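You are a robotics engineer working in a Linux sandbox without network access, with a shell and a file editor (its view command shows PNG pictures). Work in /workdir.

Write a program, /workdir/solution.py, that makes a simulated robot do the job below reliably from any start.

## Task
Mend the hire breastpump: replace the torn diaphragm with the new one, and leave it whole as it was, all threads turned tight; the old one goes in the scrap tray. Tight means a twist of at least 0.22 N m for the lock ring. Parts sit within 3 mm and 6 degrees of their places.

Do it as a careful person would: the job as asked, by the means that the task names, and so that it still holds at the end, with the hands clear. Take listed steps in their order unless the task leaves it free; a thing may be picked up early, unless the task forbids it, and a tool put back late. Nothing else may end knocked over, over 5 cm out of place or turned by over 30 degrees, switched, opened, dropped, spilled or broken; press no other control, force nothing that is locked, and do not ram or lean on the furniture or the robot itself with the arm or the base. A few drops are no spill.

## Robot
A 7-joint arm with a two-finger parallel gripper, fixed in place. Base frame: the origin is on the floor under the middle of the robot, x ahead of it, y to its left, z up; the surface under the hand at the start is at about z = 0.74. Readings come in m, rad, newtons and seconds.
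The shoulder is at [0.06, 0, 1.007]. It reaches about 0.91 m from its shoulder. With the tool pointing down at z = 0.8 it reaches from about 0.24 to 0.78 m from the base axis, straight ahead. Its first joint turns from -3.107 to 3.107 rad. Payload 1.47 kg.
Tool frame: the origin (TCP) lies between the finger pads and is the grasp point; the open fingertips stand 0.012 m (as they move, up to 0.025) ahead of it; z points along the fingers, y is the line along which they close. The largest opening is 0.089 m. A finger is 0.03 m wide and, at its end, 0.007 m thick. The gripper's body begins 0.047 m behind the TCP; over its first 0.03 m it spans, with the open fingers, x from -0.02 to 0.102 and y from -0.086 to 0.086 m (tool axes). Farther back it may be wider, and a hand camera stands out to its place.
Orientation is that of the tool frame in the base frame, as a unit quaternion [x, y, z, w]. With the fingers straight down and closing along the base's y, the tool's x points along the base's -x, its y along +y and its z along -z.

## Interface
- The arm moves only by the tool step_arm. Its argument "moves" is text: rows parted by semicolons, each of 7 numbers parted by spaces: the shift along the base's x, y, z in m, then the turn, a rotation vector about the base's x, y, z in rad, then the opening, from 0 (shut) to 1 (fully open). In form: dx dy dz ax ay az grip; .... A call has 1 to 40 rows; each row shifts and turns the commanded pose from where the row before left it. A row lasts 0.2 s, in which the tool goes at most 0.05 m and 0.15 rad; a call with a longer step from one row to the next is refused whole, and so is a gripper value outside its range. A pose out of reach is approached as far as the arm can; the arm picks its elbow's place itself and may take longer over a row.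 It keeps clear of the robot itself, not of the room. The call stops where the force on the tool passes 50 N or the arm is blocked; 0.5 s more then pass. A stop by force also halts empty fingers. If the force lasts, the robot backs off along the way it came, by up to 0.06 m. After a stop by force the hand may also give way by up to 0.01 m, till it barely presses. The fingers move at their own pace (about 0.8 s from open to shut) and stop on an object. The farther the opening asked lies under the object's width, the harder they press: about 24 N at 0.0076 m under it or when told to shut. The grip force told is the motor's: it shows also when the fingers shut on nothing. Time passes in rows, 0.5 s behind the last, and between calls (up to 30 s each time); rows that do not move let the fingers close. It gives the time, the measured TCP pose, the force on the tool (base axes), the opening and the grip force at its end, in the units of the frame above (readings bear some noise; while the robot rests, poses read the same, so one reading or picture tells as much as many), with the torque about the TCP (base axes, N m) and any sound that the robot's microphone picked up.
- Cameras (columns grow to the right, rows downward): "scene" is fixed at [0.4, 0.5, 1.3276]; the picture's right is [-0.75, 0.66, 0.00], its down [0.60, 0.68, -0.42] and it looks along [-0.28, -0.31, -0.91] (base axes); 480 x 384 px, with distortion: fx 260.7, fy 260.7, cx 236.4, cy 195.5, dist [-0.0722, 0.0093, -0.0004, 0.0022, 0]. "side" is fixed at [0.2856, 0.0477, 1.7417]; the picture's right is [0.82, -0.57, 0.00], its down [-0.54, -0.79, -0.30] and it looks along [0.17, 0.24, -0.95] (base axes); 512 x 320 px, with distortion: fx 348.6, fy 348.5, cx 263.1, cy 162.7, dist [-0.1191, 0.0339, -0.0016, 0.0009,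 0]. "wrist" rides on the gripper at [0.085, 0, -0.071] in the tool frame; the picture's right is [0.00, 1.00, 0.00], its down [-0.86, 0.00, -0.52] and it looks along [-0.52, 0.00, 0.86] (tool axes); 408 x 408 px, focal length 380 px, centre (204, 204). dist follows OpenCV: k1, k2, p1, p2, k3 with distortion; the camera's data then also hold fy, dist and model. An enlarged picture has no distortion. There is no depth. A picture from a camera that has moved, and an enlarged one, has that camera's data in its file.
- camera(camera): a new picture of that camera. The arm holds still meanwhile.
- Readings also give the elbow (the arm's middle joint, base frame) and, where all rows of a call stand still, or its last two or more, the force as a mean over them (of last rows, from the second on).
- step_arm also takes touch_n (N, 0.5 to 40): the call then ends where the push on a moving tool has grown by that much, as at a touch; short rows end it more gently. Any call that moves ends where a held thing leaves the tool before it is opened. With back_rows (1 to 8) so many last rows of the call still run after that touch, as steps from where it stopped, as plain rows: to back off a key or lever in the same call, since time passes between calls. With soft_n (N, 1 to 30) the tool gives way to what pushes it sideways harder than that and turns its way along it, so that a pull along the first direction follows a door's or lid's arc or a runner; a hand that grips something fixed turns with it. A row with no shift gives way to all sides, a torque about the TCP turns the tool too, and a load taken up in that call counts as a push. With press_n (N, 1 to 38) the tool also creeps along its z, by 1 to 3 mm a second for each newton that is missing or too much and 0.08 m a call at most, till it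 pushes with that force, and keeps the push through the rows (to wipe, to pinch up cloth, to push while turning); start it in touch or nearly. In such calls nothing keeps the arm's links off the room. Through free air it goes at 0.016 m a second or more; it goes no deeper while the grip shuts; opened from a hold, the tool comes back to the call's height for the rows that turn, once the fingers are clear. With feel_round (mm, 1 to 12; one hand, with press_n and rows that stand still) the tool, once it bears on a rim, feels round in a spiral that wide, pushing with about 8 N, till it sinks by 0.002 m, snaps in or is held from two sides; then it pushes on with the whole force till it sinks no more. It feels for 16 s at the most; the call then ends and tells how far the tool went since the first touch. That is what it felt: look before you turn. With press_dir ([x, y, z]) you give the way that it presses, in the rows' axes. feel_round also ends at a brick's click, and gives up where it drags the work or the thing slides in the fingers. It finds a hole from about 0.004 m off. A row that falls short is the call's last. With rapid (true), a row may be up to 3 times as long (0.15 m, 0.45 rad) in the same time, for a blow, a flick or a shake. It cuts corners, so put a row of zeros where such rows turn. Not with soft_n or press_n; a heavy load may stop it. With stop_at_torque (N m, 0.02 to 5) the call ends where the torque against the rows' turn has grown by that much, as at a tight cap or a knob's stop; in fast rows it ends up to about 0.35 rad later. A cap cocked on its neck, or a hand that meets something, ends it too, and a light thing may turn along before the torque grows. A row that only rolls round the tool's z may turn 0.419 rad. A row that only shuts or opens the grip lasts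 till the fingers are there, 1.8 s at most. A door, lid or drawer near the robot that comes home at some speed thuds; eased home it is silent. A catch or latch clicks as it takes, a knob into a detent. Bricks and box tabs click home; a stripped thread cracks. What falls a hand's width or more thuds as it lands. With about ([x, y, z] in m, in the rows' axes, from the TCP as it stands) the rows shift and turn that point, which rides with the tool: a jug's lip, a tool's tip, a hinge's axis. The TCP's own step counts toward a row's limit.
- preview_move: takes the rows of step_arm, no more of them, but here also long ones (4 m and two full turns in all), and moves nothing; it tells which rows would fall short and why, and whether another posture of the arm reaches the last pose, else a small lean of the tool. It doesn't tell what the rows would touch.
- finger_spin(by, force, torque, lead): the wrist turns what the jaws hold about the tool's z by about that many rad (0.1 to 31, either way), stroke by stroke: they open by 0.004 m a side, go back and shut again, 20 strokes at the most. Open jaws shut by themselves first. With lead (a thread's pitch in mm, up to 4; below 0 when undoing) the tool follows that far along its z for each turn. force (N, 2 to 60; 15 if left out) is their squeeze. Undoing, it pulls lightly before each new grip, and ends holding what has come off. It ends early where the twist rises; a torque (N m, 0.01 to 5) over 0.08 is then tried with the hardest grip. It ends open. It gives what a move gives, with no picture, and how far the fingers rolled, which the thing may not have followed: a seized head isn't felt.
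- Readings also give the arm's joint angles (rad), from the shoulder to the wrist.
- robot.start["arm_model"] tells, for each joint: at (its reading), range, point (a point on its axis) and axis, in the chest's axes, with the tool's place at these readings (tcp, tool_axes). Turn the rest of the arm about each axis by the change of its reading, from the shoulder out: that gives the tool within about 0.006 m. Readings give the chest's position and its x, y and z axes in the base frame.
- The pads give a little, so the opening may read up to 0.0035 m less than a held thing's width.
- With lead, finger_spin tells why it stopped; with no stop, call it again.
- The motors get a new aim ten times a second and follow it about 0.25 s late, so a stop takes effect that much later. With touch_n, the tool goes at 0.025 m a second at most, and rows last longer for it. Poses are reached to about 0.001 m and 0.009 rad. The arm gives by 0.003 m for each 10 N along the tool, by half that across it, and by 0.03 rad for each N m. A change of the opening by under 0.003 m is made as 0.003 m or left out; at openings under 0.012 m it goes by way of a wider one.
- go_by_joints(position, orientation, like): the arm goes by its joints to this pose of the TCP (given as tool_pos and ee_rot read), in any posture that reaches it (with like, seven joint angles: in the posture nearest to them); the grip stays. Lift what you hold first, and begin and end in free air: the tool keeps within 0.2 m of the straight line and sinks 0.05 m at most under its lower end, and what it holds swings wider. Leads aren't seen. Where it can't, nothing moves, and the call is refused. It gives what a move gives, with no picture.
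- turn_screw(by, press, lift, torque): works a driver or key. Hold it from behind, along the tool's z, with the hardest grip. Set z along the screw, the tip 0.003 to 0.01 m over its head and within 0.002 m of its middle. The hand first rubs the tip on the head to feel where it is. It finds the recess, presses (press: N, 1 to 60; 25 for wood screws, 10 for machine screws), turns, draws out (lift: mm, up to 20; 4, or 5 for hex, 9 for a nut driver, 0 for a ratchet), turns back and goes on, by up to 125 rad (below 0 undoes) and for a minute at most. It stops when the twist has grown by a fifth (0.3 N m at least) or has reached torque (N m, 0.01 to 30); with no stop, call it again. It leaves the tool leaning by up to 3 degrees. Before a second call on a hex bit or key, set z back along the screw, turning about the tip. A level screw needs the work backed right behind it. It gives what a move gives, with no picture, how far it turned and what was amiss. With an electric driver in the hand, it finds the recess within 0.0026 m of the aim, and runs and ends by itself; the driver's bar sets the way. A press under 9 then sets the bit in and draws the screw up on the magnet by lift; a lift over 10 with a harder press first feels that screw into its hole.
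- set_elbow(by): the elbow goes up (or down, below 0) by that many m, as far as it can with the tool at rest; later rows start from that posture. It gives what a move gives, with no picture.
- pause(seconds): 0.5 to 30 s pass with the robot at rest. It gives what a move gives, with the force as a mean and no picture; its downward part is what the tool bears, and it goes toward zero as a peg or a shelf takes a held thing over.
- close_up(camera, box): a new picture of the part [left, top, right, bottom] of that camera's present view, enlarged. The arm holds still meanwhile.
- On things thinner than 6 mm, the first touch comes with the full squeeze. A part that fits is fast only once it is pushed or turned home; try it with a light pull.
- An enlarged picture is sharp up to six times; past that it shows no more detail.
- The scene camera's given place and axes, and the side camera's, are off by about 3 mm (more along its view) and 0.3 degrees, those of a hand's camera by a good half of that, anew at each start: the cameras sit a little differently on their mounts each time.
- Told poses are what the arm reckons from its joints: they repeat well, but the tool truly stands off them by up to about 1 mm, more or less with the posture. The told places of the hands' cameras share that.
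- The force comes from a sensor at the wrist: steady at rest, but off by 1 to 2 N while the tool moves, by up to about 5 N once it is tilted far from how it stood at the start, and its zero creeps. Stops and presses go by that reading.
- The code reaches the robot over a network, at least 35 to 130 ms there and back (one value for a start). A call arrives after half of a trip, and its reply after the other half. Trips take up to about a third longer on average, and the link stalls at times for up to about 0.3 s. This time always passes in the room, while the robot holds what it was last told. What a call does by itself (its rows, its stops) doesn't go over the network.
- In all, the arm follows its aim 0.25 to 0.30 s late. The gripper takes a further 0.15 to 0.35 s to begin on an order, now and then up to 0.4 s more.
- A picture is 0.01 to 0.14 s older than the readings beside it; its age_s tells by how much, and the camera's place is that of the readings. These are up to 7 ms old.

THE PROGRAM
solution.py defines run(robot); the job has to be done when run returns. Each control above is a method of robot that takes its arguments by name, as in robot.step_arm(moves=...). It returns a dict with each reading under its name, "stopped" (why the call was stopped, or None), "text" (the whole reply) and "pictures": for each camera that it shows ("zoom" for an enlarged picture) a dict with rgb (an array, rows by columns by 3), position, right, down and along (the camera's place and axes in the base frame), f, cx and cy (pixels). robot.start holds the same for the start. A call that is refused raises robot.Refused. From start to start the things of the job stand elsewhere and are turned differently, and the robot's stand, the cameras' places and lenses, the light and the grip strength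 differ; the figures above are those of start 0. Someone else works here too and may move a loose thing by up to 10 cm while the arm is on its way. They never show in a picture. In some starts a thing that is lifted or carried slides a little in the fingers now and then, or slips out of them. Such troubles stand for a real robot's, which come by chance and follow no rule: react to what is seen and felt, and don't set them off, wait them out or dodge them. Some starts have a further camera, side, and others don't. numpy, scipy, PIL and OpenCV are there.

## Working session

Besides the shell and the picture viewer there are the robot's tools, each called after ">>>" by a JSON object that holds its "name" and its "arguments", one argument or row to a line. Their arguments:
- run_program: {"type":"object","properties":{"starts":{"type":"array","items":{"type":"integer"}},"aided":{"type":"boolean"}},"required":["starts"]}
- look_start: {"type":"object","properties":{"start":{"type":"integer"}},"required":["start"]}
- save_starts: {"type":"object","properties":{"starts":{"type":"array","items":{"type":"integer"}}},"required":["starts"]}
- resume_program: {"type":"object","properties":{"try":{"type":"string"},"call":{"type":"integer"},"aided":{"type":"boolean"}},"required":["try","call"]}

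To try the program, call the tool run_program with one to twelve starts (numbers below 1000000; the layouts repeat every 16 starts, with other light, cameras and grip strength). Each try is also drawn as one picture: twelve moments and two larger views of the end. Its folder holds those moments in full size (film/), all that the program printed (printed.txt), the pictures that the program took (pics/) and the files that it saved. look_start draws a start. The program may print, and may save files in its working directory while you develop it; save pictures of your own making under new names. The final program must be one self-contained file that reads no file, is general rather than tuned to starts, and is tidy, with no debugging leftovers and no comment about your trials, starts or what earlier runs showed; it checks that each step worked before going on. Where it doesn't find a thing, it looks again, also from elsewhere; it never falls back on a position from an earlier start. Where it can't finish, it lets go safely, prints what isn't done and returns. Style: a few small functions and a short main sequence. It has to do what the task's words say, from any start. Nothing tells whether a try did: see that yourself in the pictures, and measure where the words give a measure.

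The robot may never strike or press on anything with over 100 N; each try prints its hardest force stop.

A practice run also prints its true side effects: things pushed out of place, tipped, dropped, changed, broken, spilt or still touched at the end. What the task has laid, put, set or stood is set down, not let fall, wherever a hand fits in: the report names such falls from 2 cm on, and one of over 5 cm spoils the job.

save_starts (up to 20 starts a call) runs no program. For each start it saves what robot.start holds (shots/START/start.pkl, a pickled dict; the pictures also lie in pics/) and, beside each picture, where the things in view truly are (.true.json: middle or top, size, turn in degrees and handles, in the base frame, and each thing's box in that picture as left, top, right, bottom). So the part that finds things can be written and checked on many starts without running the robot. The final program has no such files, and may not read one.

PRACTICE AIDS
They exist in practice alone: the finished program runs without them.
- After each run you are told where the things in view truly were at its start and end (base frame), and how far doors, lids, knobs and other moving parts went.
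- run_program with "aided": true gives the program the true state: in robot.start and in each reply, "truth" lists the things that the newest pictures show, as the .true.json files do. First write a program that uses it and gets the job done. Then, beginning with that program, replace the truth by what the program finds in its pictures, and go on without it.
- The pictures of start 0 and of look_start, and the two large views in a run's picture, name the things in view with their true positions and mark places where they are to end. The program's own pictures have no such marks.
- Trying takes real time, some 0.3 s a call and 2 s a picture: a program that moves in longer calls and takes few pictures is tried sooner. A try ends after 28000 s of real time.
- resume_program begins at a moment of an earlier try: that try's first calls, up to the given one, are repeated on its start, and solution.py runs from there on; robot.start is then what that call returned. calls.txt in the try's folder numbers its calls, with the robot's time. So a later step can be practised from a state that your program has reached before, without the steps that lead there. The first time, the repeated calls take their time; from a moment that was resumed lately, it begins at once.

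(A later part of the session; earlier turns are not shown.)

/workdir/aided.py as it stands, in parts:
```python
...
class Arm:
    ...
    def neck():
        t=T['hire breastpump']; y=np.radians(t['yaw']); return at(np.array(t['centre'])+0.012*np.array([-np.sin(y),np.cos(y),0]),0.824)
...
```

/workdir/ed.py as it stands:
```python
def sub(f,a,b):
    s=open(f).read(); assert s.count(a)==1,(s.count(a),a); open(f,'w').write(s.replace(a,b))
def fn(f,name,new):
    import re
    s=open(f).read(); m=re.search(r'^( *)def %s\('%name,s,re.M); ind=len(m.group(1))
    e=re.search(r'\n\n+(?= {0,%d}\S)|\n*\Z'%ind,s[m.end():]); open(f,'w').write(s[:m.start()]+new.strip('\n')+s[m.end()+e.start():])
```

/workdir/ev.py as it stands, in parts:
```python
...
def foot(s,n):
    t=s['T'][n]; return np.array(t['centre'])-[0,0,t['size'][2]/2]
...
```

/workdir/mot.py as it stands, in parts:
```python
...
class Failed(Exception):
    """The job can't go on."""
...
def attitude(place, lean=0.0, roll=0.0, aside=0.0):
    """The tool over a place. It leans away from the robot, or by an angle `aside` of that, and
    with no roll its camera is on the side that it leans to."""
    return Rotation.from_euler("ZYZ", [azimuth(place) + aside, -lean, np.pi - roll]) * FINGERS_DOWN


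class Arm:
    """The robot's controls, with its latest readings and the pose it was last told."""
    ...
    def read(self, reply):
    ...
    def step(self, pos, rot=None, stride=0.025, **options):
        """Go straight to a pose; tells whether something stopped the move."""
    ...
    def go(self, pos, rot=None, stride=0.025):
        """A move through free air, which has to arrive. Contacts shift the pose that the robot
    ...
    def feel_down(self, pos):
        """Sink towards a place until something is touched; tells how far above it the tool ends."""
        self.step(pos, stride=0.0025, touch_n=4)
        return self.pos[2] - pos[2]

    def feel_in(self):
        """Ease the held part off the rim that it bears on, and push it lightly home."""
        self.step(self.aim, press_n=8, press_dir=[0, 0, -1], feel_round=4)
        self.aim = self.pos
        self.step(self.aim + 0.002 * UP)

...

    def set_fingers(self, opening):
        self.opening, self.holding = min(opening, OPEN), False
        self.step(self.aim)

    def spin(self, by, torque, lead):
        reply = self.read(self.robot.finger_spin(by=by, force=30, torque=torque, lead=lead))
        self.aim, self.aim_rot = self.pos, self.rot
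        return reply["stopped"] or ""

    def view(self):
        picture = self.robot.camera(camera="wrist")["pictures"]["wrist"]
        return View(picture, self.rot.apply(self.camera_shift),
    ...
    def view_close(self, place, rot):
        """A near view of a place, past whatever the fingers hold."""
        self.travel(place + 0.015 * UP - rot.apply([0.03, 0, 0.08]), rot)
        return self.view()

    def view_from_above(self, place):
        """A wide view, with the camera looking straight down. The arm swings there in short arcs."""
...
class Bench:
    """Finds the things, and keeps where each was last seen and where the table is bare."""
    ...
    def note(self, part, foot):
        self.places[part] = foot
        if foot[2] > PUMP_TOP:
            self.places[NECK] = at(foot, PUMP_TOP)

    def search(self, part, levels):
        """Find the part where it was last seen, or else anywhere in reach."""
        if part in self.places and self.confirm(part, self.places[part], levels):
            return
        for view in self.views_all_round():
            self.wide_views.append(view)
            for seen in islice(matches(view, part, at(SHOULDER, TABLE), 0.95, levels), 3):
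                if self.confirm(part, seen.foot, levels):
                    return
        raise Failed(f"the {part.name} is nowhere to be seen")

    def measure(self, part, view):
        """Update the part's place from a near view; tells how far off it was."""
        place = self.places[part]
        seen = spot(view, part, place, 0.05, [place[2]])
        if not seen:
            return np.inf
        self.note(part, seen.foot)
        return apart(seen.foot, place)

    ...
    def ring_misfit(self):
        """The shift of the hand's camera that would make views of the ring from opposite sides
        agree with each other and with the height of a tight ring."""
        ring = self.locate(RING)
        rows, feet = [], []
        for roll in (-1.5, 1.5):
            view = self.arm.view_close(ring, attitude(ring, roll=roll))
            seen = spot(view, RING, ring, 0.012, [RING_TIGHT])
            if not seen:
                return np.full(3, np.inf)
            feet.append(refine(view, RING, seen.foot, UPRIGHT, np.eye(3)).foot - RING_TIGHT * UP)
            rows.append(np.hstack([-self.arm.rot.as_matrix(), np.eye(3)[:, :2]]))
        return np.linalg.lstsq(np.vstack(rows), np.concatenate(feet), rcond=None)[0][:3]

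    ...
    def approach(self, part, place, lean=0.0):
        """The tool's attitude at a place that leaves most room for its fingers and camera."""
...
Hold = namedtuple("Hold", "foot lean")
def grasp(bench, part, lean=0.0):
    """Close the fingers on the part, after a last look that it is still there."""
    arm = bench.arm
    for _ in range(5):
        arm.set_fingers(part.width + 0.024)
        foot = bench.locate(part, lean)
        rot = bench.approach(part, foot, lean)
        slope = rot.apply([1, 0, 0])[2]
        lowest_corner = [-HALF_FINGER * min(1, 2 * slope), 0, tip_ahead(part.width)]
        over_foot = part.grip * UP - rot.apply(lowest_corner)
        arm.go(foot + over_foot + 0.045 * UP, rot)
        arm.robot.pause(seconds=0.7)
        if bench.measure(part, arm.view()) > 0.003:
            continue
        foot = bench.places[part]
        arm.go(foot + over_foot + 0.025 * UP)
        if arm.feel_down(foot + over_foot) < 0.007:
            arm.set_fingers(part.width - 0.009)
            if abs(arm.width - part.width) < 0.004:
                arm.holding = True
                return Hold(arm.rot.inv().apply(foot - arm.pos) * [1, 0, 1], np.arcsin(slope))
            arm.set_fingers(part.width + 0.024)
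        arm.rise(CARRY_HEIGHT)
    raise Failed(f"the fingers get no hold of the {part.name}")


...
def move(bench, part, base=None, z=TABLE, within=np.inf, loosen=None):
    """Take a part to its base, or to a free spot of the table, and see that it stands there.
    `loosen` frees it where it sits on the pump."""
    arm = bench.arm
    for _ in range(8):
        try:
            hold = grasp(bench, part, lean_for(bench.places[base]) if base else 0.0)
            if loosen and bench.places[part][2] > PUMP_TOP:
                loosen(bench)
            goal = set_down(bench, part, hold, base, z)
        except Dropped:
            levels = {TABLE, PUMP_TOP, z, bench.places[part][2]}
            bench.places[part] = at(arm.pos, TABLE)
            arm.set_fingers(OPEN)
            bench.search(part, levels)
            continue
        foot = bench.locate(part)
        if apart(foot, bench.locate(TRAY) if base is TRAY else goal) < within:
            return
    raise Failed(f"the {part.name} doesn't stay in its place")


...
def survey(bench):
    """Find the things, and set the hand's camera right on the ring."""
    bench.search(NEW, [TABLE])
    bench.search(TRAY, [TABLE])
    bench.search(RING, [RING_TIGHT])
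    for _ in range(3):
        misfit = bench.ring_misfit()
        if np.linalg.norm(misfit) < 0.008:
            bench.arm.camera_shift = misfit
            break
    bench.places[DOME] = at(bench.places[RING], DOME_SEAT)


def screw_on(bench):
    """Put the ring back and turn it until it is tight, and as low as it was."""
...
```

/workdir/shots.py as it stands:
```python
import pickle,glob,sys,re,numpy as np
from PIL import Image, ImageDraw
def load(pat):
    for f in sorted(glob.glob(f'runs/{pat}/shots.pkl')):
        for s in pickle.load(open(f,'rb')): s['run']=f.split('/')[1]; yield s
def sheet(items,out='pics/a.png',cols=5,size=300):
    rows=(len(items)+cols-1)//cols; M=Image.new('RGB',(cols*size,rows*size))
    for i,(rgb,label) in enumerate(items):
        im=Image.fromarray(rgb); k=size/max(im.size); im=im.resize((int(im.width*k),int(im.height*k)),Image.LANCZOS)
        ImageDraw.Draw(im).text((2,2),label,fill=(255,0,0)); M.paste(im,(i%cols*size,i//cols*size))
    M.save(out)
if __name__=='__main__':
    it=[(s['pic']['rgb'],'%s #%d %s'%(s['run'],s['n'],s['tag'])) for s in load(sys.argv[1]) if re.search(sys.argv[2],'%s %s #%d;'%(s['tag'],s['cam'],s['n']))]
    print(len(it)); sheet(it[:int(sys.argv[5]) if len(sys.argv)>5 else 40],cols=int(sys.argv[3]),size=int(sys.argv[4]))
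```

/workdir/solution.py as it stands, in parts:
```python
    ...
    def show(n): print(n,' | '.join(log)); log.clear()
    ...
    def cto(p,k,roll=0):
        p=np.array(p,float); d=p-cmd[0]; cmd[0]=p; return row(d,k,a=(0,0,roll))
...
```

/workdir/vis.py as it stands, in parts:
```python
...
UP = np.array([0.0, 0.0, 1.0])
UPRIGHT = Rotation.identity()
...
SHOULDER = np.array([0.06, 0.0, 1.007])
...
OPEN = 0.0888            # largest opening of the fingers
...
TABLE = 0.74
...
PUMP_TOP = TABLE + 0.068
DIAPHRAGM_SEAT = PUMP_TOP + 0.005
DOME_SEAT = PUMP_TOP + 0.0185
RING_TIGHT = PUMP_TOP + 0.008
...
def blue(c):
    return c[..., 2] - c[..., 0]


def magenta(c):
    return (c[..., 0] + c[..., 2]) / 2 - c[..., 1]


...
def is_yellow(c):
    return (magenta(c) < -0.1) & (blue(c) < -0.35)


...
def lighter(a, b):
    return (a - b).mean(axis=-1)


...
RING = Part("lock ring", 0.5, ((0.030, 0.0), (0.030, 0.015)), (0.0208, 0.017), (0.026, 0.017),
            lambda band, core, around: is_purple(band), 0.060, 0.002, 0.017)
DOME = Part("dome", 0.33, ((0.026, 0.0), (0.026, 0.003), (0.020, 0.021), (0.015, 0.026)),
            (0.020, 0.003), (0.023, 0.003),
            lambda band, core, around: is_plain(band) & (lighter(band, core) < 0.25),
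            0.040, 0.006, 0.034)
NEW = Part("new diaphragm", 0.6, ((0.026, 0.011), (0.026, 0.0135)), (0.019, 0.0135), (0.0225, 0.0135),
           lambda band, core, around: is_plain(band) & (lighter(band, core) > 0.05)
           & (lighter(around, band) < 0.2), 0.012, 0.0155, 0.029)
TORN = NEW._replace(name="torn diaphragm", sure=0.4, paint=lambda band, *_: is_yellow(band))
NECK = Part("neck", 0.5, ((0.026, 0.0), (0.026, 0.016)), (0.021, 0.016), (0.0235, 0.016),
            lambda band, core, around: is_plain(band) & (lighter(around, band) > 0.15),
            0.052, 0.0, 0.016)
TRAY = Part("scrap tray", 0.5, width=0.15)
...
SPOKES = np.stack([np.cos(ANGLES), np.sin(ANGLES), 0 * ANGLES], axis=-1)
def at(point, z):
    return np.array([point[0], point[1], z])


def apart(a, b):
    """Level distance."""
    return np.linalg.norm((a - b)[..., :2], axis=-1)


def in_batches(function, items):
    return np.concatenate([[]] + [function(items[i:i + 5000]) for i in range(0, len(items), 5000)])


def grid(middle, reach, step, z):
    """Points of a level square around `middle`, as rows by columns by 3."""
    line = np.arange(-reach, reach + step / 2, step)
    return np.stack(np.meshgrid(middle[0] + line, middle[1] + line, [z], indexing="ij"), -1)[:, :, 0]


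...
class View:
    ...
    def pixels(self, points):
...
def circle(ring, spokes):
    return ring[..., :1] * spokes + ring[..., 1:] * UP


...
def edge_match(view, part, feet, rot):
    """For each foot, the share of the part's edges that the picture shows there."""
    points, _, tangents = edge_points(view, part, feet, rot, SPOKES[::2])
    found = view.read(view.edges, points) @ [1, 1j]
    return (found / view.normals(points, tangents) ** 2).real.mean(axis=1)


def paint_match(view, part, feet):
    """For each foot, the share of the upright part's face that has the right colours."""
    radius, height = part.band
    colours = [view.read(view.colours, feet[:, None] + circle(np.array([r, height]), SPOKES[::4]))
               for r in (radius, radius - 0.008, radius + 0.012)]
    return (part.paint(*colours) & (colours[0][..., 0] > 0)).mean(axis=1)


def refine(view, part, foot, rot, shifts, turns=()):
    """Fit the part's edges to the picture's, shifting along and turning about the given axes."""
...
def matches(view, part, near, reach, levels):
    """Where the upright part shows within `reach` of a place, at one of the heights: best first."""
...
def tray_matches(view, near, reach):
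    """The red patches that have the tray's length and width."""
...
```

>>> {"name": "resume_program", "arguments": {
  "try": "047_start10",
  "call": 52,
  "aided": true
}}

```text
start 10: the program ran to its end; ended at 152 s after 8 calls; force stops 0; side effects: hp dome is still touched; picture: runs/048_start10/film.png
truly, at the start (base frame, m): hire breastpump middle [0.478, 0.221, 0.782], turned -21.0 degrees; new diaphragm middle [0.343, 0.395, 0.754], turned -33.0 degrees; pump dome middle [0.482, 0.233, 0.843], turned -21.0 degrees; lock ring middle [0.482, 0.233, 0.824], turned -21.0 degrees; torn diaphragm middle [0.482, 0.233, 0.827], turned -21.0 degrees; scrap top [0.75, 0.17, 0.744], turned -45.0 degrees; scrap tray middle [0.75, 0.17, 0.754], turned -45.0 degrees
truly, at the end (base frame, m): hire breastpump middle [0.478, 0.221, 0.782], turned -21.0 degrees; new diaphragm middle [0.343, 0.395, 0.754], turned -33.0 degrees; pump dome middle [0.484, 0.227, 0.857], turned -20.0 degrees; lock ring middle [0.573, 0.043, 0.748], turned -70.0 degrees; torn diaphragm middle [0.483, 0.229, 0.836], turned -21.0 degrees; scrap top [0.75, 0.17, 0.744], turned -45.0 degrees; scrap tray middle [0.75, 0.17, 0.754], turned -45.0 degrees; leaflet middle [0.603, 0.535, 0.873], turned -42.0 degrees
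pull p[0.3,-0.7,0.4] F[-3.2,5.4,0.3] T0.02 d[0,0,16] t0/0 y-20/-20 | p[0.1,-0.9,0.5] F[-2.6,6.0,-1.4] T0.00 d[0,-1,16] t1/0 y-20/-20 g18 | p[0.5,-1.0,1.2] F[-2.5,7.9,-3.7] T0.00 d[0,-1,16] t1/1 y-20/-20 g18 | p[0.1,-1.2,2.3] F[-2.6,8.1,-4.2] T-0.02 d[0,0,15] t2/2 y-20/-20 g18 | p[-0.4,-1.7,4.1] F[-1.9,8.2,-5.0] T-0.03 d[0,-1,16] t3/3 y-20/-20 g18 | p[0.2,-2.8,9.0] F[-3.7,6.8,1.1] T-0.01 d[0,-1,19] t3/9 y-20/-20 g18 | p[1.5,-4.1,12.2] F[-2.7,6.3,2.5] T0.05 d[1,-2,20] t3/13 y-20/-22 g19 | p[1.7,-4.7,14.4] F[-2.3,5.3,2.1] T0.04 d[1,-2,21] t3/15 y-20/-21 g19
```

```bash
cd /workdir && cat base3.txt exp0.txt > solution.py; cat >> solution.py <<'E'
    cto(7*Y,3)
    cto(9*Y+7*Z,40); cto(8*Y+15*Z,40)
    cto(6*Y+15*Z-8.5*X,6);cto(6*Y+15*Z+8.5*X,10); cto(22*Z,4)
    show('pull')
E
```

```text
(no output)
```

>>> {"name": "resume_program", "arguments": {
  "try": "047_start10",
  "call": 52,
  "aided": true
}}

```text
start 10: the program ran to its end; ended at 162 s after 6 calls; force stops 0; side effects: hp dome is still touched; picture: runs/049_start10/film.png
truly, at the start (base frame, m): hire breastpump middle [0.478, 0.221, 0.782], turned -21.0 degrees; new diaphragm middle [0.343, 0.395, 0.754], turned -33.0 degrees; pump dome middle [0.482, 0.233, 0.843], turned -21.0 degrees; lock ring middle [0.482, 0.233, 0.824], turned -21.0 degrees; torn diaphragm middle [0.482, 0.233, 0.827], turned -21.0 degrees; scrap top [0.75, 0.17, 0.744], turned -45.0 degrees; scrap tray middle [0.75, 0.17, 0.754], turned -45.0 degrees
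truly, at the end (base frame, m): hire breastpump middle [0.478, 0.221, 0.782], turned -21.0 degrees; new diaphragm middle [0.343, 0.395, 0.754], turned -33.0 degrees; pump dome middle [0.482, 0.233, 0.866], turned -20.0 degrees; lock ring middle [0.573, 0.043, 0.748], turned -70.0 degrees; torn diaphragm middle [0.482, 0.232, 0.828], turned -23.0 degrees; scrap top [0.75, 0.17, 0.744], turned -45.0 degrees; scrap tray middle [0.75, 0.17, 0.754], turned -45.0 degrees; leaflet middle [0.603, 0.535, 0.873], turned -42.0 degrees
pull p[0.4,-0.8,0.4] F[-4.5,6.7,0.5] T0.01 d[0,0,16] t1/1 y-20/-20 | p[0.8,-2.1,7.5] F[-4.3,5.6,0.2] T-0.01 d[0,-1,18] t2/6 y-20/-21 | p[4.0,-5.9,15.6] F[-0.2,0.1,0.0] T0.00 d[4,-6,31] t1/0 y-20/-23 | p[-4.6,-8.4,16.6] F[0.3,0.0,0.0] T0.00 d[-4,-8,31] t1/0 y-20/-23 | p[10.1,-0.2,16.1] F[-0.3,0.0,-0.1] T0.00 d[10,0,31] t1/0 y-20/-23 | p[-0.3,1.2,22.7] F[0.1,0.1,0.0] T0.00 d[0,1,38] t1/0 y-20/-23
```

>>> {"name": "resume_program", "arguments": {
  "try": "047_start15",
  "call": 52,
  "aided": true
}}

```text
start 15: the program ran to its end; ended at 154 s after 6 calls; force stops 0; side effects: hp dome is still touched; picture: runs/050_start15/film.png
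truly, at the start (base frame, m): hire breastpump middle [0.44, 0.285, 0.782], turned -54.0 degrees; new diaphragm middle [0.304, 0.493, 0.754], turned 69.0 degrees; pump dome middle [0.45, 0.292, 0.843], turned -54.0 degrees; lock ring middle [0.45, 0.292, 0.824], turned -54.0 degrees; torn diaphragm middle [0.45, 0.292, 0.827], turned -54.0 degrees; scrap top [0.785, 0.205, 0.744], turned -45.0 degrees
truly, at the end (base frame, m): hire breastpump middle [0.44, 0.285, 0.782], turned -54.0 degrees; new diaphragm middle [0.304, 0.493, 0.754], turned 69.0 degrees; pump dome middle [0.451, 0.293, 0.866], turned -56.0 degrees; lock ring middle [0.561, 0.113, 0.748], turned 79.0 degrees; torn diaphragm middle [0.448, 0.292, 0.844], turned -57.0 degrees; scrap top [0.785, 0.205, 0.744], turned -45.0 degrees; leaflet middle [0.729, 0.542, 0.873], turned -54.0 degrees; scrap tray middle [0.785, 0.205, 0.754], turned -45.0 degrees
pull p[1.0,-1.5,0.2] F[-5.5,5.3,0.5] T-0.05 d[1,0,16] t1/1 y-54/-54 | p[1.7,-2.6,8.4] F[-3.5,4.8,1.4] T0.00 d[0,0,20] t1/10 y-54/-54 | p[3.5,-4.7,16.7] F[-1.5,2.1,1.0] T0.01 d[1,-2,25] t0/20 y-54/-54 | p[-1.8,-8.0,17.8] F[1.7,3.0,1.9] T0.01 d[-3,-3,24] t7/23 y-54/-50 | p[8.3,1.2,15.9] F[-3.6,1.6,1.6] T0.00 d[4,2,22] t7/16 y-55/-60 | p[0.5,0.2,22.6] F[0.2,-0.6,-0.4] T-0.01 d[3,1,22] t7/16 y-56/-57
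```

```bash
cd /workdir && python3 - <<'E'
from ed import *
f='mot.py'
fn(f,'set_fingers','''
    def set_fingers(self, opening):
        self.opening, self.holding = min(opening, OPEN), False
        self.step(self.aim)

    def grip(self, width):
        """Squeeze a thing of this width; tells whether one is between the fingers."""
        self.set_fingers(width - 0.009)
        self.holding = abs(self.width - width) < 0.004
        return self.holding
''')
sub(f,'''        if arm.feel_down(foot + over_foot) < 0.007:
            arm.set_fingers(part.width - 0.009)
            if abs(arm.width - part.width) < 0.004:
                arm.holding = True
                return Hold(arm.rot.inv().apply(foot - arm.pos) * [1, 0, 1], np.arcsin(slope))
            arm.set_fingers(part.width + 0.024)
''','''        if arm.feel_down(foot + over_foot) < 0.007 and arm.grip(part.width):
            return Hold(arm.rot.inv().apply(foot - arm.pos) * [1, 0, 1], np.arcsin(slope))
        arm.set_fingers(part.width + 0.024)
''')
fn(f,'peel','''
def left_in_neck(arm, flange, pos):
    """Lift the dome to `pos`; tells whether the torn diaphragm's near edge still lies low."""
    arm.go(pos, stride=0.003)
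    edge = flange + 0.0035 * UP + 0.0252 * SPOKES[SPOKES @ arm.rot.apply([1, 0, 0]) > 0.85]
    view = arm.view()
    return is_yellow(view.read(view.colours, edge[None])).mean() > 0.7


def peel(bench):
    """Lift the gripped dome off the torn diaphragm, which tends to cling to it. Drawn up at a
    slant, the diaphragm drags on the neck's wall and parts on that side; shifts across that
    slant then twist its other edge free. If they don't, the dome is gripped from another side."""
    arm, dome = bench.arm, bench.places[DOME]
    if 0.004 < apart(dome, bench.places.setdefault(TORN, at(dome, DIAPHRAGM_SEAT))) < 0.02:
        return  # a dome that lies askew after a slip has parted already
    seat = arm.pos
    for roll, way in zip((1.4, -0.9, 0.5, -1.4, 0.9) * 2, (1, -1) * 5):
        front, side = arm.aim_rot.apply([(1, 0, 0), (0, way, 0)])
        arm.step(seat + 0.007 * side, stride=0.002)
        arm.step(seat + 0.009 * side + 0.007 * UP, stride=0.0002)
        arm.step(seat + 0.009 * side + 0.014 * UP, stride=0.0005)
        for across in (0.009, -0.009):
            arm.step(seat + 0.005 * side + 0.014 * UP + across * front, stride=0.0015)
        if all(left_in_neck(arm, dome, seat + lift * UP) for lift in (0.022, 0.034)):
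            return
        if arm.feel_down(seat) > 0.003:
            arm.feel_in()
        arm.set_fingers(DOME.width + 0.02)
        arm.go(seat, attitude(dome, roll=roll))
        if not arm.grip(DOME.width):
            raise Dropped
    raise Failed("the torn diaphragm sticks to the dome")
''')
E
cat > rpeel.py <<'E'

def run(robot):
    bench=Bench(Arm(robot)); arm=bench.arm; arm.opening=DOME.width-0.009; arm.holding=True
    bench.places[DOME]=at(arm.pos,DOME_SEAT)
    try: peel(bench)
    except (Failed,Dropped) as e: print(repr(e))
    print(' | '.join('z%.3f t%d/%d'%(s['T']['torn diaphragm']['centre'][2],s['T']['pump dome']['tilt'],s['T']['torn diaphragm']['tilt']) for s in robot.shots if s['n']))
E
./mk rpeel.py; for r in runs/04[67]_*; do echo -n "$r:"; grep -A1 -m1 "## peel" $r/log.txt | tail -1 | awk '{printf "%d ",$1-1}'; done
```

```text
runs/046_start10:49 runs/046_start11:50 runs/046_start2:50 runs/046_start6:49 runs/046_start7:50 runs/046_start9:66 runs/047_start10:52 runs/047_start12:54 runs/047_start13:52 runs/047_start14:53 runs/047_start15:52 runs/047_start16:53 runs/047_start17:52 runs/047_start20:53 
```

>>> {"name": "resume_program", "arguments": {
  "try": "047_start15",
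  "call": 52,
  "aided": true
}}

```text
start 15: the program ran to its end; ended at 152 s after 10 calls; force stops 0; side effects: hp dome is still touched; picture: runs/051_start15/film.png
truly, at the start (base frame, m): hire breastpump middle [0.44, 0.285, 0.782], turned -54.0 degrees; new diaphragm middle [0.304, 0.493, 0.754], turned 69.0 degrees; pump dome middle [0.45, 0.292, 0.843], turned -54.0 degrees; lock ring middle [0.45, 0.292, 0.824], turned -54.0 degrees; torn diaphragm middle [0.45, 0.292, 0.827], turned -54.0 degrees; scrap top [0.785, 0.205, 0.744], turned -45.0 degrees
truly, at the end (base frame, m): hire breastpump middle [0.44, 0.285, 0.782], turned -54.0 degrees; new diaphragm middle [0.304, 0.493, 0.754], turned 69.0 degrees; pump dome middle [0.45, 0.292, 0.878], turned -54.0 degrees; lock ring middle [0.561, 0.113, 0.748], turned 79.0 degrees; torn diaphragm middle [0.45, 0.292, 0.83], turned -63.0 degrees; scrap top [0.785, 0.205, 0.744], turned -45.0 degrees; leaflet middle [0.729, 0.542, 0.873], turned -54.0 degrees; scrap tray middle [0.785, 0.205, 0.754], turned -45.0 degrees
z0.830 t6/7 | z0.830 t6/7
```

>>> {"name": "resume_program", "arguments": {
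  "try": "046_start10",
  "call": 49,
  "aided": true
}}

```text
start 10: the program ran to its end; ended at 158 s after 10 calls; force stops 0; side effects: hp dome is still touched; picture: runs/052_start10/film.png
truly, at the start (base frame, m): hire breastpump middle [0.478, 0.221, 0.782], turned -21.0 degrees; new diaphragm middle [0.343, 0.395, 0.754], turned -33.0 degrees; pump dome middle [0.482, 0.233, 0.843], turned -21.0 degrees; lock ring middle [0.482, 0.233, 0.824], turned -21.0 degrees; torn diaphragm middle [0.482, 0.233, 0.827], turned -21.0 degrees; scrap top [0.75, 0.17, 0.744], turned -45.0 degrees; scrap tray middle [0.75, 0.17, 0.754], turned -45.0 degrees
truly, at the end (base frame, m): hire breastpump middle [0.478, 0.221, 0.782], turned -21.0 degrees; new diaphragm middle [0.343, 0.395, 0.754], turned -33.0 degrees; pump dome middle [0.487, 0.235, 0.872], turned -7.0 degrees; lock ring middle [0.573, 0.043, 0.748], turned -71.0 degrees; torn diaphragm middle [0.483, 0.233, 0.828], turned -22.0 degrees; scrap top [0.75, 0.17, 0.744], turned -45.0 degrees; scrap tray middle [0.75, 0.17, 0.754], turned -45.0 degrees; leaflet middle [0.603, 0.535, 0.873], turned -42.0 degrees
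z0.828 t7/0 | z0.828 t7/0
```

>>> {"name": "resume_program", "arguments": {
  "try": "025_start7",
  "call": 50,
  "aided": true
}}

```text
start 7: the program ran to its end; ended at 156 s after 10 calls; force stops 0; side effects: hp dome is still touched; picture: runs/053_start7/film.png
truly, at the start (base frame, m): hire breastpump middle [0.44, 0.005, 0.782], turned -33.0 degrees; new diaphragm middle [0.729, 0.263, 0.754], turned -160.0 degrees; pump dome middle [0.446, 0.015, 0.843], turned -33.0 degrees; lock ring middle [0.446, 0.015, 0.824], turned -33.0 degrees; torn diaphragm middle [0.446, 0.015, 0.827], turned -33.0 degrees; scrap top [0.55, -0.36, 0.744], turned -90.0 degrees
truly, at the end (base frame, m): hire breastpump middle [0.44, 0.002, 0.782], turned -34.0 degrees; new diaphragm middle [0.729, 0.263, 0.754], turned -160.0 degrees; pump dome middle [0.446, 0.014, 0.878], turned -33.0 degrees; lock ring middle [0.446, 0.225, 0.748], turned -4.0 degrees; torn diaphragm middle [0.447, 0.012, 0.831], turned -43.0 degrees; scrap top [0.55, -0.36, 0.744], turned -90.0 degrees; leaflet middle [0.769, -0.142, 0.873], turned -102.0 degrees; scrap tray middle [0.55, -0.36, 0.754], turned -90.0 degrees
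z0.831 t1/8 | z0.831 t1/8
```

```bash
cd /workdir; ./lg 047_start20 "## peel" 24 | cut -c1-120; ./lg 052_start10 "## peel" 22 | cut -c1-120
```

```text
## peel 
54  t138 [.4591,.481,.857] F[-2.9,2.2,-.1]T[.19,.14,.01] w.0400/23 j[.8 .1 . ]
  torn d [.46,.482,.828] tilt0 yaw-43 rel[ 1.4  .3 29. ]
55  t146 [.4648,.4794,.873] F[-2.5,.7,1.2]T[.12,.11,.02] w.0400/23 j[.8 .1 . ]
  pump dome [.466,.48,.86] tilt0 yaw-43 rel[ 1.3  .6 13. ]
  torn d [.463,.481,.835] tilt20 yaw-46 rel[ .2 -2.1 38. ]
56  t149 [.4586,.4737,.8734] F[.0,-.4,-.1] w.0400/23 j[.8 .1 . ]
  pump dome [.459,.475,.86] tilt0 yaw-43 rel[ 1.3 -.5 13.4]
  torn d [.459,.482,.828] tilt0 yaw-40
57  t151 [.4605,.4832,.8796] F[-.3,-1.0,-.5] w.0400/23 j[.8 .1 . ]
  pump dome [.461,.484,.866] tilt0 yaw-43 rel[ 1.  -.1 13.6]
58  t152 [.4591,.4818,.8792] F[-.1,-.1,-.4] w.0400/23 j[.8 .1 . ]
  pump dome [.46,.483,.866] tilt0 yaw-43 rel[ 1.5 -.1 13.2]
## set_down dome
60  t153 [.4587,.4814,.9079] F[-.1,-.1,-.3] w.0400/22 j[.8 .1 . ]
  pump dome [.46,.482,.895] tilt0 yaw-43 rel[ 1.3  .6 12.9]
61  t156 [.4331,.2544,.9079] F[-.1,.0,.0] w.0308/0 j[ .6 -.   . ] STOP:stopped in row 10: the held thing left the tool; 
  pump dome [.436,.237,.757] tilt0 yaw-69
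62  t158 [.4332,.2545,.908] F[-.2,-.3,.1] w.0888/0 j[ .6 -.   . ]
63  t160 [.4332,.2539,1.0798] F[.2,-.5,-.1] w.0888/0 j[ .6 -.   . ]
64 go_by_joints t161 [.3999,.232,1.08] F[.0,-.3,.2] w.0888/0 j[ .6 -.   . ]
    > spot dome .62 err[ .2 -1.5  . ] tilt0
## grasp dome
66  t163 [.3999,.2321,1.08] F[.2,-.3,.3] w.0640/0 j[ .6 -.   . ]
## peel 
1  t136 [.4837,.2318,.8567] F[-3.1,7.3,.4]T[.26,.13,-.03] w.0400/22 j[.2 .3 . ]
  pump dome [.483,.231,.844] tilt1 yaw-20 rel[-1.   .5 12.7]
  torn d [.482,.232,.828] tilt1 yaw-20 rel[-1.5 -.7 28.7]
2  t144 [.485,.2306,.8642] F[-2.6,5.6,1.6]T[.18,.09,.04] w.0400/21 j[.2 .3 . ]
  pump dome [.484,.23,.851] tilt1 yaw-20 rel[-1.2  .1 13.2]
  torn d [.483,.231,.831] tilt9 yaw-21 rel[-1.6 -1.1 33.2]
3  t148 [.4862,.2269,.8713] F[.1,.1,-.1] w.0400/22 j[.2 .3 . ]
  pump dome [.49,.229,.853] tilt7 yaw-6 rel[ 4.3 -.  18.3]
  torn d [.483,.23,.833] tilt13 yaw-20 rel[-1.3 -4.3 38.3]
4  t150 [.4919,.2346,.8711] F[-1.9,-1.4,1.3]T[-.05,.1,.01] w.0400/22 j[.2 .3 .1]
  pump dome [.496,.237,.853] tilt8 yaw-7 rel[ 4.8 -.1 18.1]
  torn d [.483,.233,.829] tilt3 yaw-22
5  t153 [.4769,.2264,.8718] F[.5,.1,-.2] w.0400/22 j[.2 .3 . ]
  pump dome [.481,.228,.853] tilt7 yaw-7 rel[ 4.4  .6 18.8]
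  torn d [.483,.233,.828] tilt0 yaw-22
6  t154 [.4821,.2354,.8791] F[.3,-.1,-.3] w.0400/22 j[.2 .3 .1]
  pump dome [.486,.237,.861] tilt7 yaw-7 rel[ 4.2  .5 18.1]
7  t155 [.4833,.2325,.8778] F[-.2,.1,.1] w.0400/22 j[.2 .3 .1]
  pump dome [.488,.235,.859] tilt7 yaw-7 rel[ 5.3  .1 18.8]
9  t158 [.4831,.2326,.8901] F[.2,.0,-.2] w.0400/22 j[.2 .3 . ]
  pump dome [.487,.235,.872] tilt7 yaw-7 rel[ 4.6 -.2 18.1]
```

```bash
cd /workdir && cat > evw.py <<'E'
# false/true matches on WIDE shots
from vis import *
import shots,ov,collections,sys
from multiprocessing import Pool
P={'lock ring':(RING,[TABLE,PUMP_TOP,RING_TIGHT]),'pump dome':(DOME,[TABLE,PUMP_TOP,DOME_SEAT]),'new diaphragm':(NEW,[TABLE,PUMP_TOP,DIAPHRAGM_SEAT]),'torn diaphragm':(TORN,[TABLE,PUMP_TOP,DIAPHRAGM_SEAT])}
def job(s):
    v=ov.view(s); out=[]
    F={n:np.array(s['T'][n]['centre'])-[0,0,s['T'][n]['size'][2]/2] for n in P}
    for n,(part,lv) in P.items():
        px=v.pixels(F[n]); covered=any(m!=n and apart(F[m],F[n])<0.01 and s['T'][m]['centre'][2]>s['T'][n]['centre'][2] for m in P)
        vis_=(px>30).all() and px[0]<378 and px[1]<260 and not covered; got=False
        for m in islice(matches(v,part,at(v.eye,TABLE),0.2,lv),5):
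            if np.linalg.norm(m.foot-F[n])<0.008: out.append((n,'true',m.score,None)); got=True
            else:
                d={k:np.linalg.norm(v.pixels(F[k]+0.01*UP)-v.pixels(m.foot+0.01*UP))-100*F[k][2] for k in P}; k=min(d,key=d.get)
                out.append((n,(k+('@pump' if F[k][2]>.8 else '@table') if d[k]+100*F[k][2]<25 else 'other')+' lv%.3f'%m.foot[2],m.score,(s['run'],s['n'])))
        if vis_ and not got: out.append((n,'MISSED',0,(s['run'],s['n'])))
    return out
if __name__=='__main__':
    S=[s for s in shots.load(sys.argv[1]) if 'WIDE' in s['tag']]; R=collections.defaultdict(list)
    for o in Pool(4).map(job,S):
        for n,k,sc,w in o: R[n,k].append((sc,w))
    print(len(S))
    for k in sorted(R): sc=[x[0] for x in R[k]]; print(k,len(sc),np.round(np.percentile(sc,[0,50,100]),2),max(R[k],key=lambda x:x[0])[1] or '')
E
nproc; time python3 evw.py '047*'
```

```text
2
64
('lock ring', 'lock ring@table lv0.808') 5 [0.51 0.72 0.76] ('047_start17', 125)
('lock ring', 'lock ring@table lv0.816') 2 [0.79 0.8  0.81] ('047_start15', 43)
('lock ring', 'true') 14 [0.74 0.95 0.96] 
('new diaphragm', 'MISSED') 3 [0. 0. 0.] ('047_start16', 44)
('new diaphragm', 'lock ring@table lv0.813') 1 [0.64 0.64 0.64] ('047_start10', 43)
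('new diaphragm', 'new diaphragm@table lv0.808') 1 [0.88 0.88 0.88] ('047_start16', 42)
('new diaphragm', 'new diaphragm@table lv0.813') 4 [0.66 0.78 0.87] ('047_start12', 43)
('new diaphragm', 'other lv0.808') 2 [0.63 0.64 0.66] ('047_start16', 102)
('new diaphragm', 'other lv0.813') 1 [0.7 0.7 0.7] ('047_start14', 105)
('new diaphragm', 'pump dome@table lv0.740') 7 [0.61 0.64 0.71] ('047_start17', 125)
('new diaphragm', 'torn diaphragm@pump lv0.808') 3 [0.67 0.67 0.69] ('047_start13', 72)
('new diaphragm', 'torn diaphragm@pump lv0.813') 4 [0.61 0.66 0.74] ('047_start13', 74)
('new diaphragm', 'torn diaphragm@table lv0.808') 6 [0.68 0.77 0.81] ('047_start16', 102)
('new diaphragm', 'torn diaphragm@table lv0.813') 2 [0.72 0.8  0.87] ('047_start17', 98)
('new diaphragm', 'true') 32 [0.61 0.92 0.99] 
('pump dome', 'MISSED') 16 [0. 0. 0.] ('047_start10', 43)
('pump dome', 'lock ring@table lv0.740') 13 [0.34 0.55 0.6 ] ('047_start16', 151)
('pump dome', 'lock ring@table lv0.808') 18 [0.36 0.6  0.76] ('047_start17', 41)
('pump dome', 'lock ring@table lv0.827') 6 [0.44 0.69 0.77] ('047_start15', 41)
('pump dome', 'new diaphragm@pump lv0.740') 12 [0.6  0.78 0.83] ('047_start20', 143)
('pump dome', 'new diaphragm@pump lv0.827') 1 [0.34 0.34 0.34] ('047_start14', 154)
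('pump dome', 'new diaphragm@table lv0.740') 15 [0.37 0.52 0.81] ('047_start16', 42)
('pump dome', 'new diaphragm@table lv0.808') 13 [0.4  0.57 0.89] ('047_start12', 43)
('pump dome', 'new diaphragm@table lv0.827') 5 [0.36 0.52 0.61] ('047_start16', 75)
('pump dome', 'other lv0.740') 23 [0.33 0.36 0.81] ('047_start13', 101)
('pump dome', 'other lv0.808') 18 [0.33 0.41 0.87] ('047_start17', 100)
('pump dome', 'other lv0.827') 3 [0.34 0.48 0.77] ('047_start16', 100)
('pump dome', 'pump dome@pump lv0.740') 13 [0.46 0.68 0.77] ('047_start14', 154)
('pump dome', 'pump dome@pump lv0.808') 8 [0.5  0.71 0.8 ] ('047_start20', 165)
('pump dome', 'pump dome@pump lv0.827') 1 [0.67 0.67 0.67] ('047_start12', 45)
('pump dome', 'pump dome@table lv0.808') 6 [0.38 0.43 0.51] ('047_start17', 125)
('pump dome', 'pump dome@table lv0.827') 6 [0.41 0.48 0.51] ('047_start14', 75)
('pump dome', 'torn diaphragm@pump lv0.740') 7 [0.33 0.58 0.64] ('047_start13', 72)
('pump dome', 'torn diaphragm@pump lv0.808') 3 [0.34 0.38 0.73] ('047_start14', 75)
('pump dome', 'torn diaphragm@pump lv0.827') 14 [0.34 0.75 0.84] ('047_start16', 75)
('pump dome', 'true') 32 [0.38 0.64 0.9 ] 
('torn diaphragm', 'torn diaphragm@pump lv0.740') 5 [0.77 0.78 0.87] ('047_start20', 87)
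('torn diaphragm', 'torn diaphragm@table lv0.808') 1 [0.76 0.76 0.76] ('047_start16', 153)
('torn diaphragm', 'true') 20 [0.81 0.98 0.99] 
real	0m23.457s
user	0m40.557s
sys	0m4.442s
```

```bash
cd /workdir && cp vis.py vis_047.py && python3 - <<'E'
from ed import *
f='vis.py'
fn(f,'matches','''
def matches(view, part, near, reach):
    """Where the upright part shows within `reach` of a place and at its height: best first."""
    if part is TRAY:
        yield from tray_matches(view, near, reach)
        return
    step = np.clip(np.linalg.norm(view.eye - near) / 130, 0.001, 0.004)
    feet = grid(near, reach, step, near[2]).reshape(-1, 3)
    feet = feet[in_batches(lambda some: paint_match(view, part, some), feet) > 0.45]
    scores = in_batches(lambda some: edge_match(view, part, some, UPRIGHT), feet)
    while scores.max(initial=0) > 0.8 * part.sure:
        foot = feet[scores.argmax()]
        scores[apart(feet, foot) < 0.03] = 0
        seen = refine(view, part, foot, UPRIGHT, np.eye(3)[:2])
        if seen.score > part.sure and paint_match(view, part, seen.foot[None])[0] > 0.3:
            yield seen
''')
fn(f,'spot','''
def spot(view, part, near, reach):
    return next(matches(view, part, near, reach), None)
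''')
sub('evw.py',"for m in islice(matches(v,part,at(v.eye,TABLE),0.2,lv),5):","""b=s['T']['hire breastpump']; y=np.radians(b['yaw']); neck=np.array(b['centre'])+0.012*np.array([-np.sin(y),np.cos(y),0])
        if covered: continue
        for m in [m for z in lv for m in matches(v,part,at(v.eye,z),0.2)]:
            off=apart(m.foot,neck)
            if any(k!=n and F[k][2]<0.8 and apart(F[k],m.foot)<0.04 for k in P) or (m.foot[2]==TABLE and off<0.08) or (m.foot[2]==PUMP_TOP and not 0.04<off<0.13): continue""")
E
python3 evw.py '047*'; grep -l "matches(" *.py
```

```text
64
('lock ring', 'lock ring@table lv0.816') 14 [0.63 0.81 0.84] ('047_start12', 43)
('lock ring', 'true') 14 [0.74 0.95 0.96] 
('new diaphragm', 'MISSED') 3 [0. 0. 0.] ('047_start16', 44)
('new diaphragm', 'new diaphragm@table lv0.813') 6 [0.84 0.86 0.87] ('047_start12', 43)
('new diaphragm', 'other lv0.813') 2 [0.62 0.64 0.66] ('047_start16', 102)
('new diaphragm', 'torn diaphragm@pump lv0.813') 6 [0.6  0.64 0.69] ('047_start13', 74)
('new diaphragm', 'true') 20 [0.61 0.98 0.99] 
('pump dome', 'MISSED') 3 [0. 0. 0.] ('047_start12', 45)
('pump dome', 'lock ring@table lv0.827') 12 [0.36 0.46 0.72] ('047_start17', 125)
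('pump dome', 'new diaphragm@pump lv0.827') 13 [0.59 0.74 0.78] ('047_start14', 128)
('pump dome', 'new diaphragm@table lv0.827') 12 [0.36 0.45 0.74] ('047_start16', 42)
('pump dome', 'other lv0.740') 28 [0.33 0.36 0.44] ('047_start13', 99)
('pump dome', 'other lv0.827') 21 [0.33 0.4  0.83] ('047_start17', 100)
('pump dome', 'pump dome@pump lv0.827') 1 [0.67 0.67 0.67] ('047_start12', 45)
('pump dome', 'pump dome@table lv0.827') 17 [0.34 0.49 0.54] ('047_start17', 71)
('pump dome', 'torn diaphragm@pump lv0.827') 11 [0.56 0.82 0.85] ('047_start20', 89)
('pump dome', 'true') 45 [0.38 0.66 0.89] 
('torn diaphragm', 'true') 20 [0.81 0.98 0.99] 
evw.py
mot.py
mot_025.py
solution.py
vis.py
vis_047.py
```

```bash
cd /workdir && python3 - <<'E'
import shots
W={('047_start16',44),('047_start12',45),('047_start20',89),('047_start17',100),('047_start13',74),('047_start14',128)}
shots.sheet([(s['pic']['rgb'],'%s #%d'%(s['run'],s['n'])) for s in shots.load('047*') if (s['run'],s['n']) in W],cols=3,size=408)
E
```

```text
(no output)
```

View /workdir/pics/a.png

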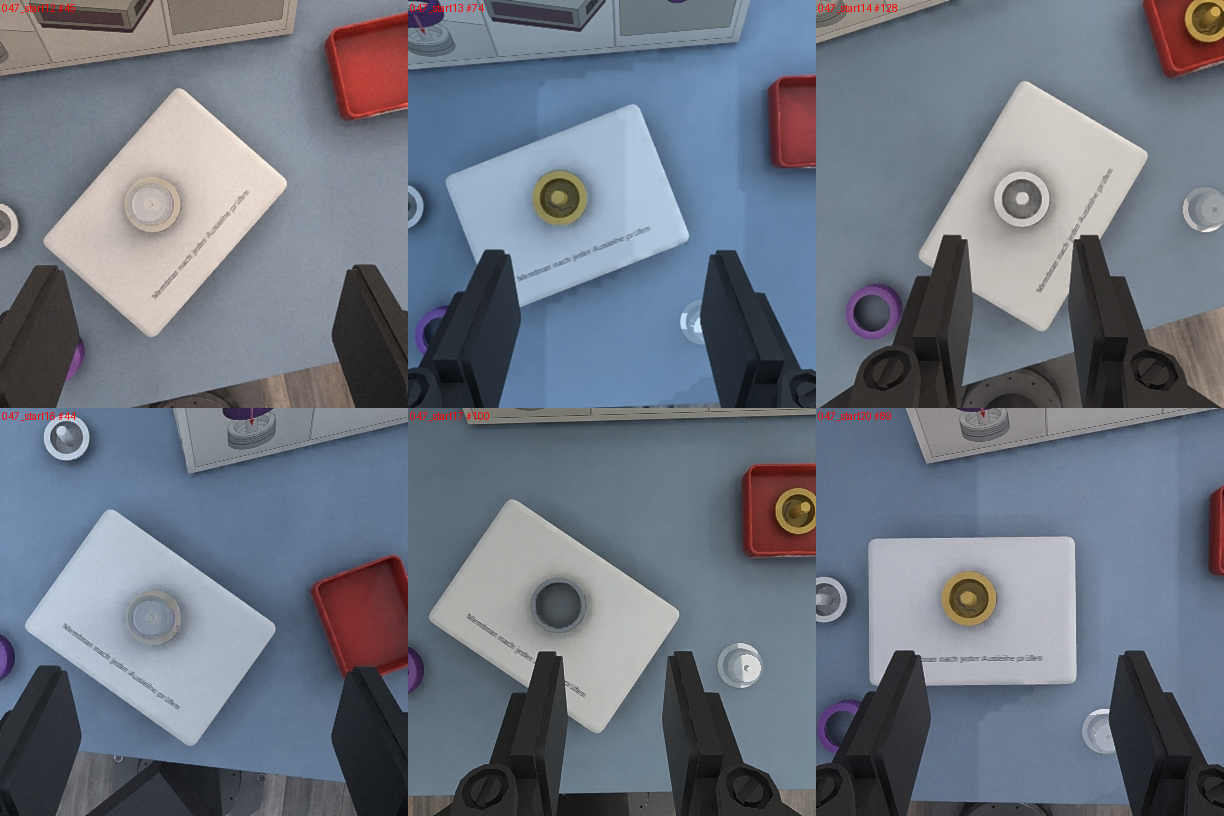

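```bash
cd /workdir; python3 - <<'E'
from vis import *
import shots,ov
W={('047_start12',45),('047_start20',89),('047_start17',100),('047_start16',44),('047_start14',128)}
for s in shots.load('047*'):
    if (s['run'],s['n']) in W:
        v=ov.view(s); b=s['T']['hire breastpump']; y=np.radians(b['yaw']); neck=np.array(b['centre'])+0.012*np.array([-np.sin(y),np.cos(y),0])
        m=spot(v,DOME,at(neck,DOME_SEAT),0.03)
        if m:
            C=[v.read(v.colours,(m.foot+circle(np.array([r,0.003]),SPOKES[::4]))[None]) for r in (0.023,0.015,0.035)]
            print(s['run'],s['n'],(1000*(m.foot-neck))[:2].round(1),round(m.score,2),paint_match(v,DOME,m.foot[None]),'mag',np.median(magenta(C[0])).round(2),'blue',np.median(blue(C[0])).round(2),'band-core',lighter(C[0],C[1]).round(1),'around-core',np.median(lighter(C[2],C[1])).round(2))
E
```

```text
047_start12 45 [-8.3 -1.7] 0.67 [1.] mag 0.01 blue -0.09 band-core [[-0.1 -0.1 -0.1 -0.1 -0.2 -0.1 -0.2 -0.2 -0.1  0.   0.  -0.1]] around-core 0.02
047_start14 128 [ 5.1 -2.4] 0.78 [0.66666667] mag -0.0 blue -0.05 band-core [[-0.3  0.2  0.8  0.6 -0.1 -0.3  0.2  0.5  0.7 -0.2 -0.3 -0.3]] around-core 0.22
047_start16 44 [-1.6  2.8] 0.62 [1.] mag -0.0 blue 0.1 band-core [[-0.1  0.   0.1  0.1  0.1  0.1 -0.   0.  -0.  -0.1 -0.1 -0.1]] around-core 0.14
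047_start17 100 [ 5.2 -3.9] 0.85 [0.33333333] mag -0.02 blue 0.09 band-core [[ 0.6  0.8  0.6  0.4 -0.3 -0.3 -0.2 -0.2  0.3  0.4  0.6  0.4]] around-core 0.79
047_start20 89 [ 3.6 -8.5] 0.79 [0.41666667] mag -0.09 blue -0.39 band-core [[ 0.3  0.6 -0.  -0.5 -0.6  0.1  0.5  0.1  0.1  0.1  0.1  0.1]] around-core 0.4
```

```bash
cd /workdir && python3 - <<'E'
from vis import *
import shots,ov,collections
R=collections.defaultdict(list)
for s in shots.load('0[24][3567]*'):
    for f,n,foot,q,sc in s.get('seen',[]):
        if f=='spot' and n in ov.P and s['run']!='046_start10':
            v=ov.view(s); R[n,s['pos'][2]>1.0,round(foot[2],2)].append((paint_match(v,ov.P[n],foot[None])[0],sc))
for k in sorted(R): a=np.array(R[k]); print(k,len(a),'paint',np.sort(a[:,0])[:5].round(2),'score',np.sort(a[:,1])[:4].round(2))
E
```

```text
('dome', False, np.float64(0.74)) 65 paint [0.58 0.58 0.83 0.83 0.92] score [0.41 0.48 0.54 0.54]
('dome', False, np.float64(0.83)) 94 paint [0.67 0.75 0.83 0.83 0.83] score [0.4  0.41 0.44 0.44]
('dome', True, np.float64(0.74)) 2 paint [1. 1.] score [0.62 0.75]
('lock ring', False, np.float64(0.74)) 63 paint [1. 1. 1. 1. 1.] score [0.92 0.92 0.93 0.93]
('lock ring', False, np.float64(0.82)) 250 paint [0.67 0.67 0.67 0.67 0.67] score [0.58 0.58 0.6  0.6 ]
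('lock ring', True, np.float64(0.82)) 25 paint [1. 1. 1. 1. 1.] score [0.93 0.94 0.96 0.96]
('neck', False, np.float64(0.81)) 22 paint [0.92 1.   1.   1.   1.  ] score [0.8  0.81 0.82 0.87]
('new diaphragm', False, np.float64(0.74)) 46 paint [0.67 0.92 0.92 0.92 0.92] score [0.64 0.87 0.87 0.9 ]
('new diaphragm', False, np.float64(0.81)) 40 paint [1. 1. 1. 1. 1.] score [0.94 0.96 0.96 0.97]
('new diaphragm', True, np.float64(0.74)) 27 paint [1. 1. 1. 1. 1.] score [0.98 0.99 0.99 0.99]
('torn diaphragm', False, np.float64(0.74)) 20 paint [1. 1. 1. 1. 1.] score [0.99 0.99 0.99 0.99]
('torn diaphragm', False, np.float64(0.81)) 40 paint [1. 1. 1. 1. 1.] score [0.87 0.88 0.9  0.96]
```

```bash
cd /workdir && python3 - <<'E'
from ed import *
sub('vis.py','seen.foot[None])[0] > 0.3:','seen.foot[None])[0] > 0.45:')
f='mot.py'
fn(f,'confirm','''
    def has_footing(self, foot):
        """Whether something is under this foot: the table, the pump's top or its neck."""
        off = apart(foot, self.places[NECK])
        if foot[2] > PUMP_TOP:
            return off < 0.02
        return off > 0.08 if foot[2] < PUMP_TOP else 0.04 < off < 0.13

    def candidates(self, view, part, place, reach, levels):
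        """The best few matches around a place that aren't other things; on the neck, where the
        parts look most alike, a match counts for less."""
        others = [foot for other, foot in self.places.items()
                  if other not in (part, TRAY) and foot[2] < PUMP_TOP]
        found = [seen for z in levels for seen in islice(matches(view, part, at(place, z), reach), 6)
                 if all(apart(seen.foot, other) > 0.04 for other in others)
                 and (len(levels) == 1 or self.has_footing(seen.foot))]
        found.sort(key=lambda seen: 0.35 * (seen.foot[2] > PUMP_TOP) - seen.score)
        return [seen.foot for seen in found[:3]]

    def confirm(self, part, place, levels):
        """Look for the part around a place, from above and then from near by."""
        self.wide_views.append(self.arm.view_from_above(place))
        for foot in self.candidates(self.wide_views[-1], part, place, 0.2, levels):
            seen = spot(self.arm.view_close(foot, self.approach(part, foot)), part, foot, 0.015)
            if seen:
                self.note(part, seen.foot)
                return True
        return False
''')
sub(f,'''            for seen in islice(matches(view, part, at(SHOULDER, TABLE), 0.95, levels), 3):
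                if self.confirm(part, seen.foot, levels):''','''            for foot in self.candidates(view, part, SHOULDER, 0.95, levels):
                if self.confirm(part, foot, levels):''')
sub(f,'spot(view, part, place, 0.05, [place[2]])','spot(view, part, place, 0.05)')
sub(f,'spot(view, RING, ring, 0.012, [RING_TIGHT])','spot(view, RING, ring, 0.012)')
sub(f,'''    bench.search(NEW, [TABLE])
    bench.search(TRAY, [TABLE])
    bench.search(RING, [RING_TIGHT])
''','''    bench.search(RING, [RING_TIGHT])
''')
sub(f,'''    bench.places[DOME] = at(bench.places[RING], DOME_SEAT)
''','''    bench.places[DOME] = at(bench.places[RING], DOME_SEAT)
    bench.search(NEW, [TABLE])
    bench.search(TRAY, [TABLE])
''')
sub(f,'levels = {TABLE, PUMP_TOP, z, bench.places[part][2]}','levels = {TABLE, PUMP_TOP, max(z, bench.places[part][2])}')
E
cat > drop.py <<'E'

# development only: let each carried part go once on its way, to practise the recovery
_step=Arm.step; _done=set(); _cur=[None]; _rng=[None]; _DL=[]
def step(self,pos,rot=None,stride=0.025,**k):
    if _rng[0] is None: _rng[0]=np.random.default_rng(int(self.robot.start['pictures']['wrist']['rgb'].sum()))
    if self.holding and apart(pos,self.aim)>0.08 and _cur[0] not in _done:
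        _done.add(_cur[0])
        if _rng[0].random()<0.7:
            d=(pos-self.aim)*_rng[0].uniform(0.15,1); n=int(np.linalg.norm(d)/0.025)+1
            r=self.robot.step_arm(moves=';'.join('%f %f %f 0 0 0 %f'%(*d/n,(self.opening+(0.014 if i>=n-3 else 0))/OPEN) for i in range(n)))
            r=self.robot.pause(seconds=1); self.holding=False; self.read(r); self.aim=self.pos
            t=self.robot.T[{'dome':'pump dome'}.get(_cur[0][0],_cur[0][0])]; print('drop#%d %s z%.3f t%d;'%(self.robot.n,_cur[0][0][:4],t['centre'][2],t['tilt']),end=' ')
            raise Dropped
    return _step(self,pos,rot,stride,**k)
Arm.step=step
_move=move
def move(bench,part,*a,**k):
    _cur[0]=(part.name,len(a)); _move(bench,part,*a,**k)
E
./mk drop.py
```

```text
(no output)
```

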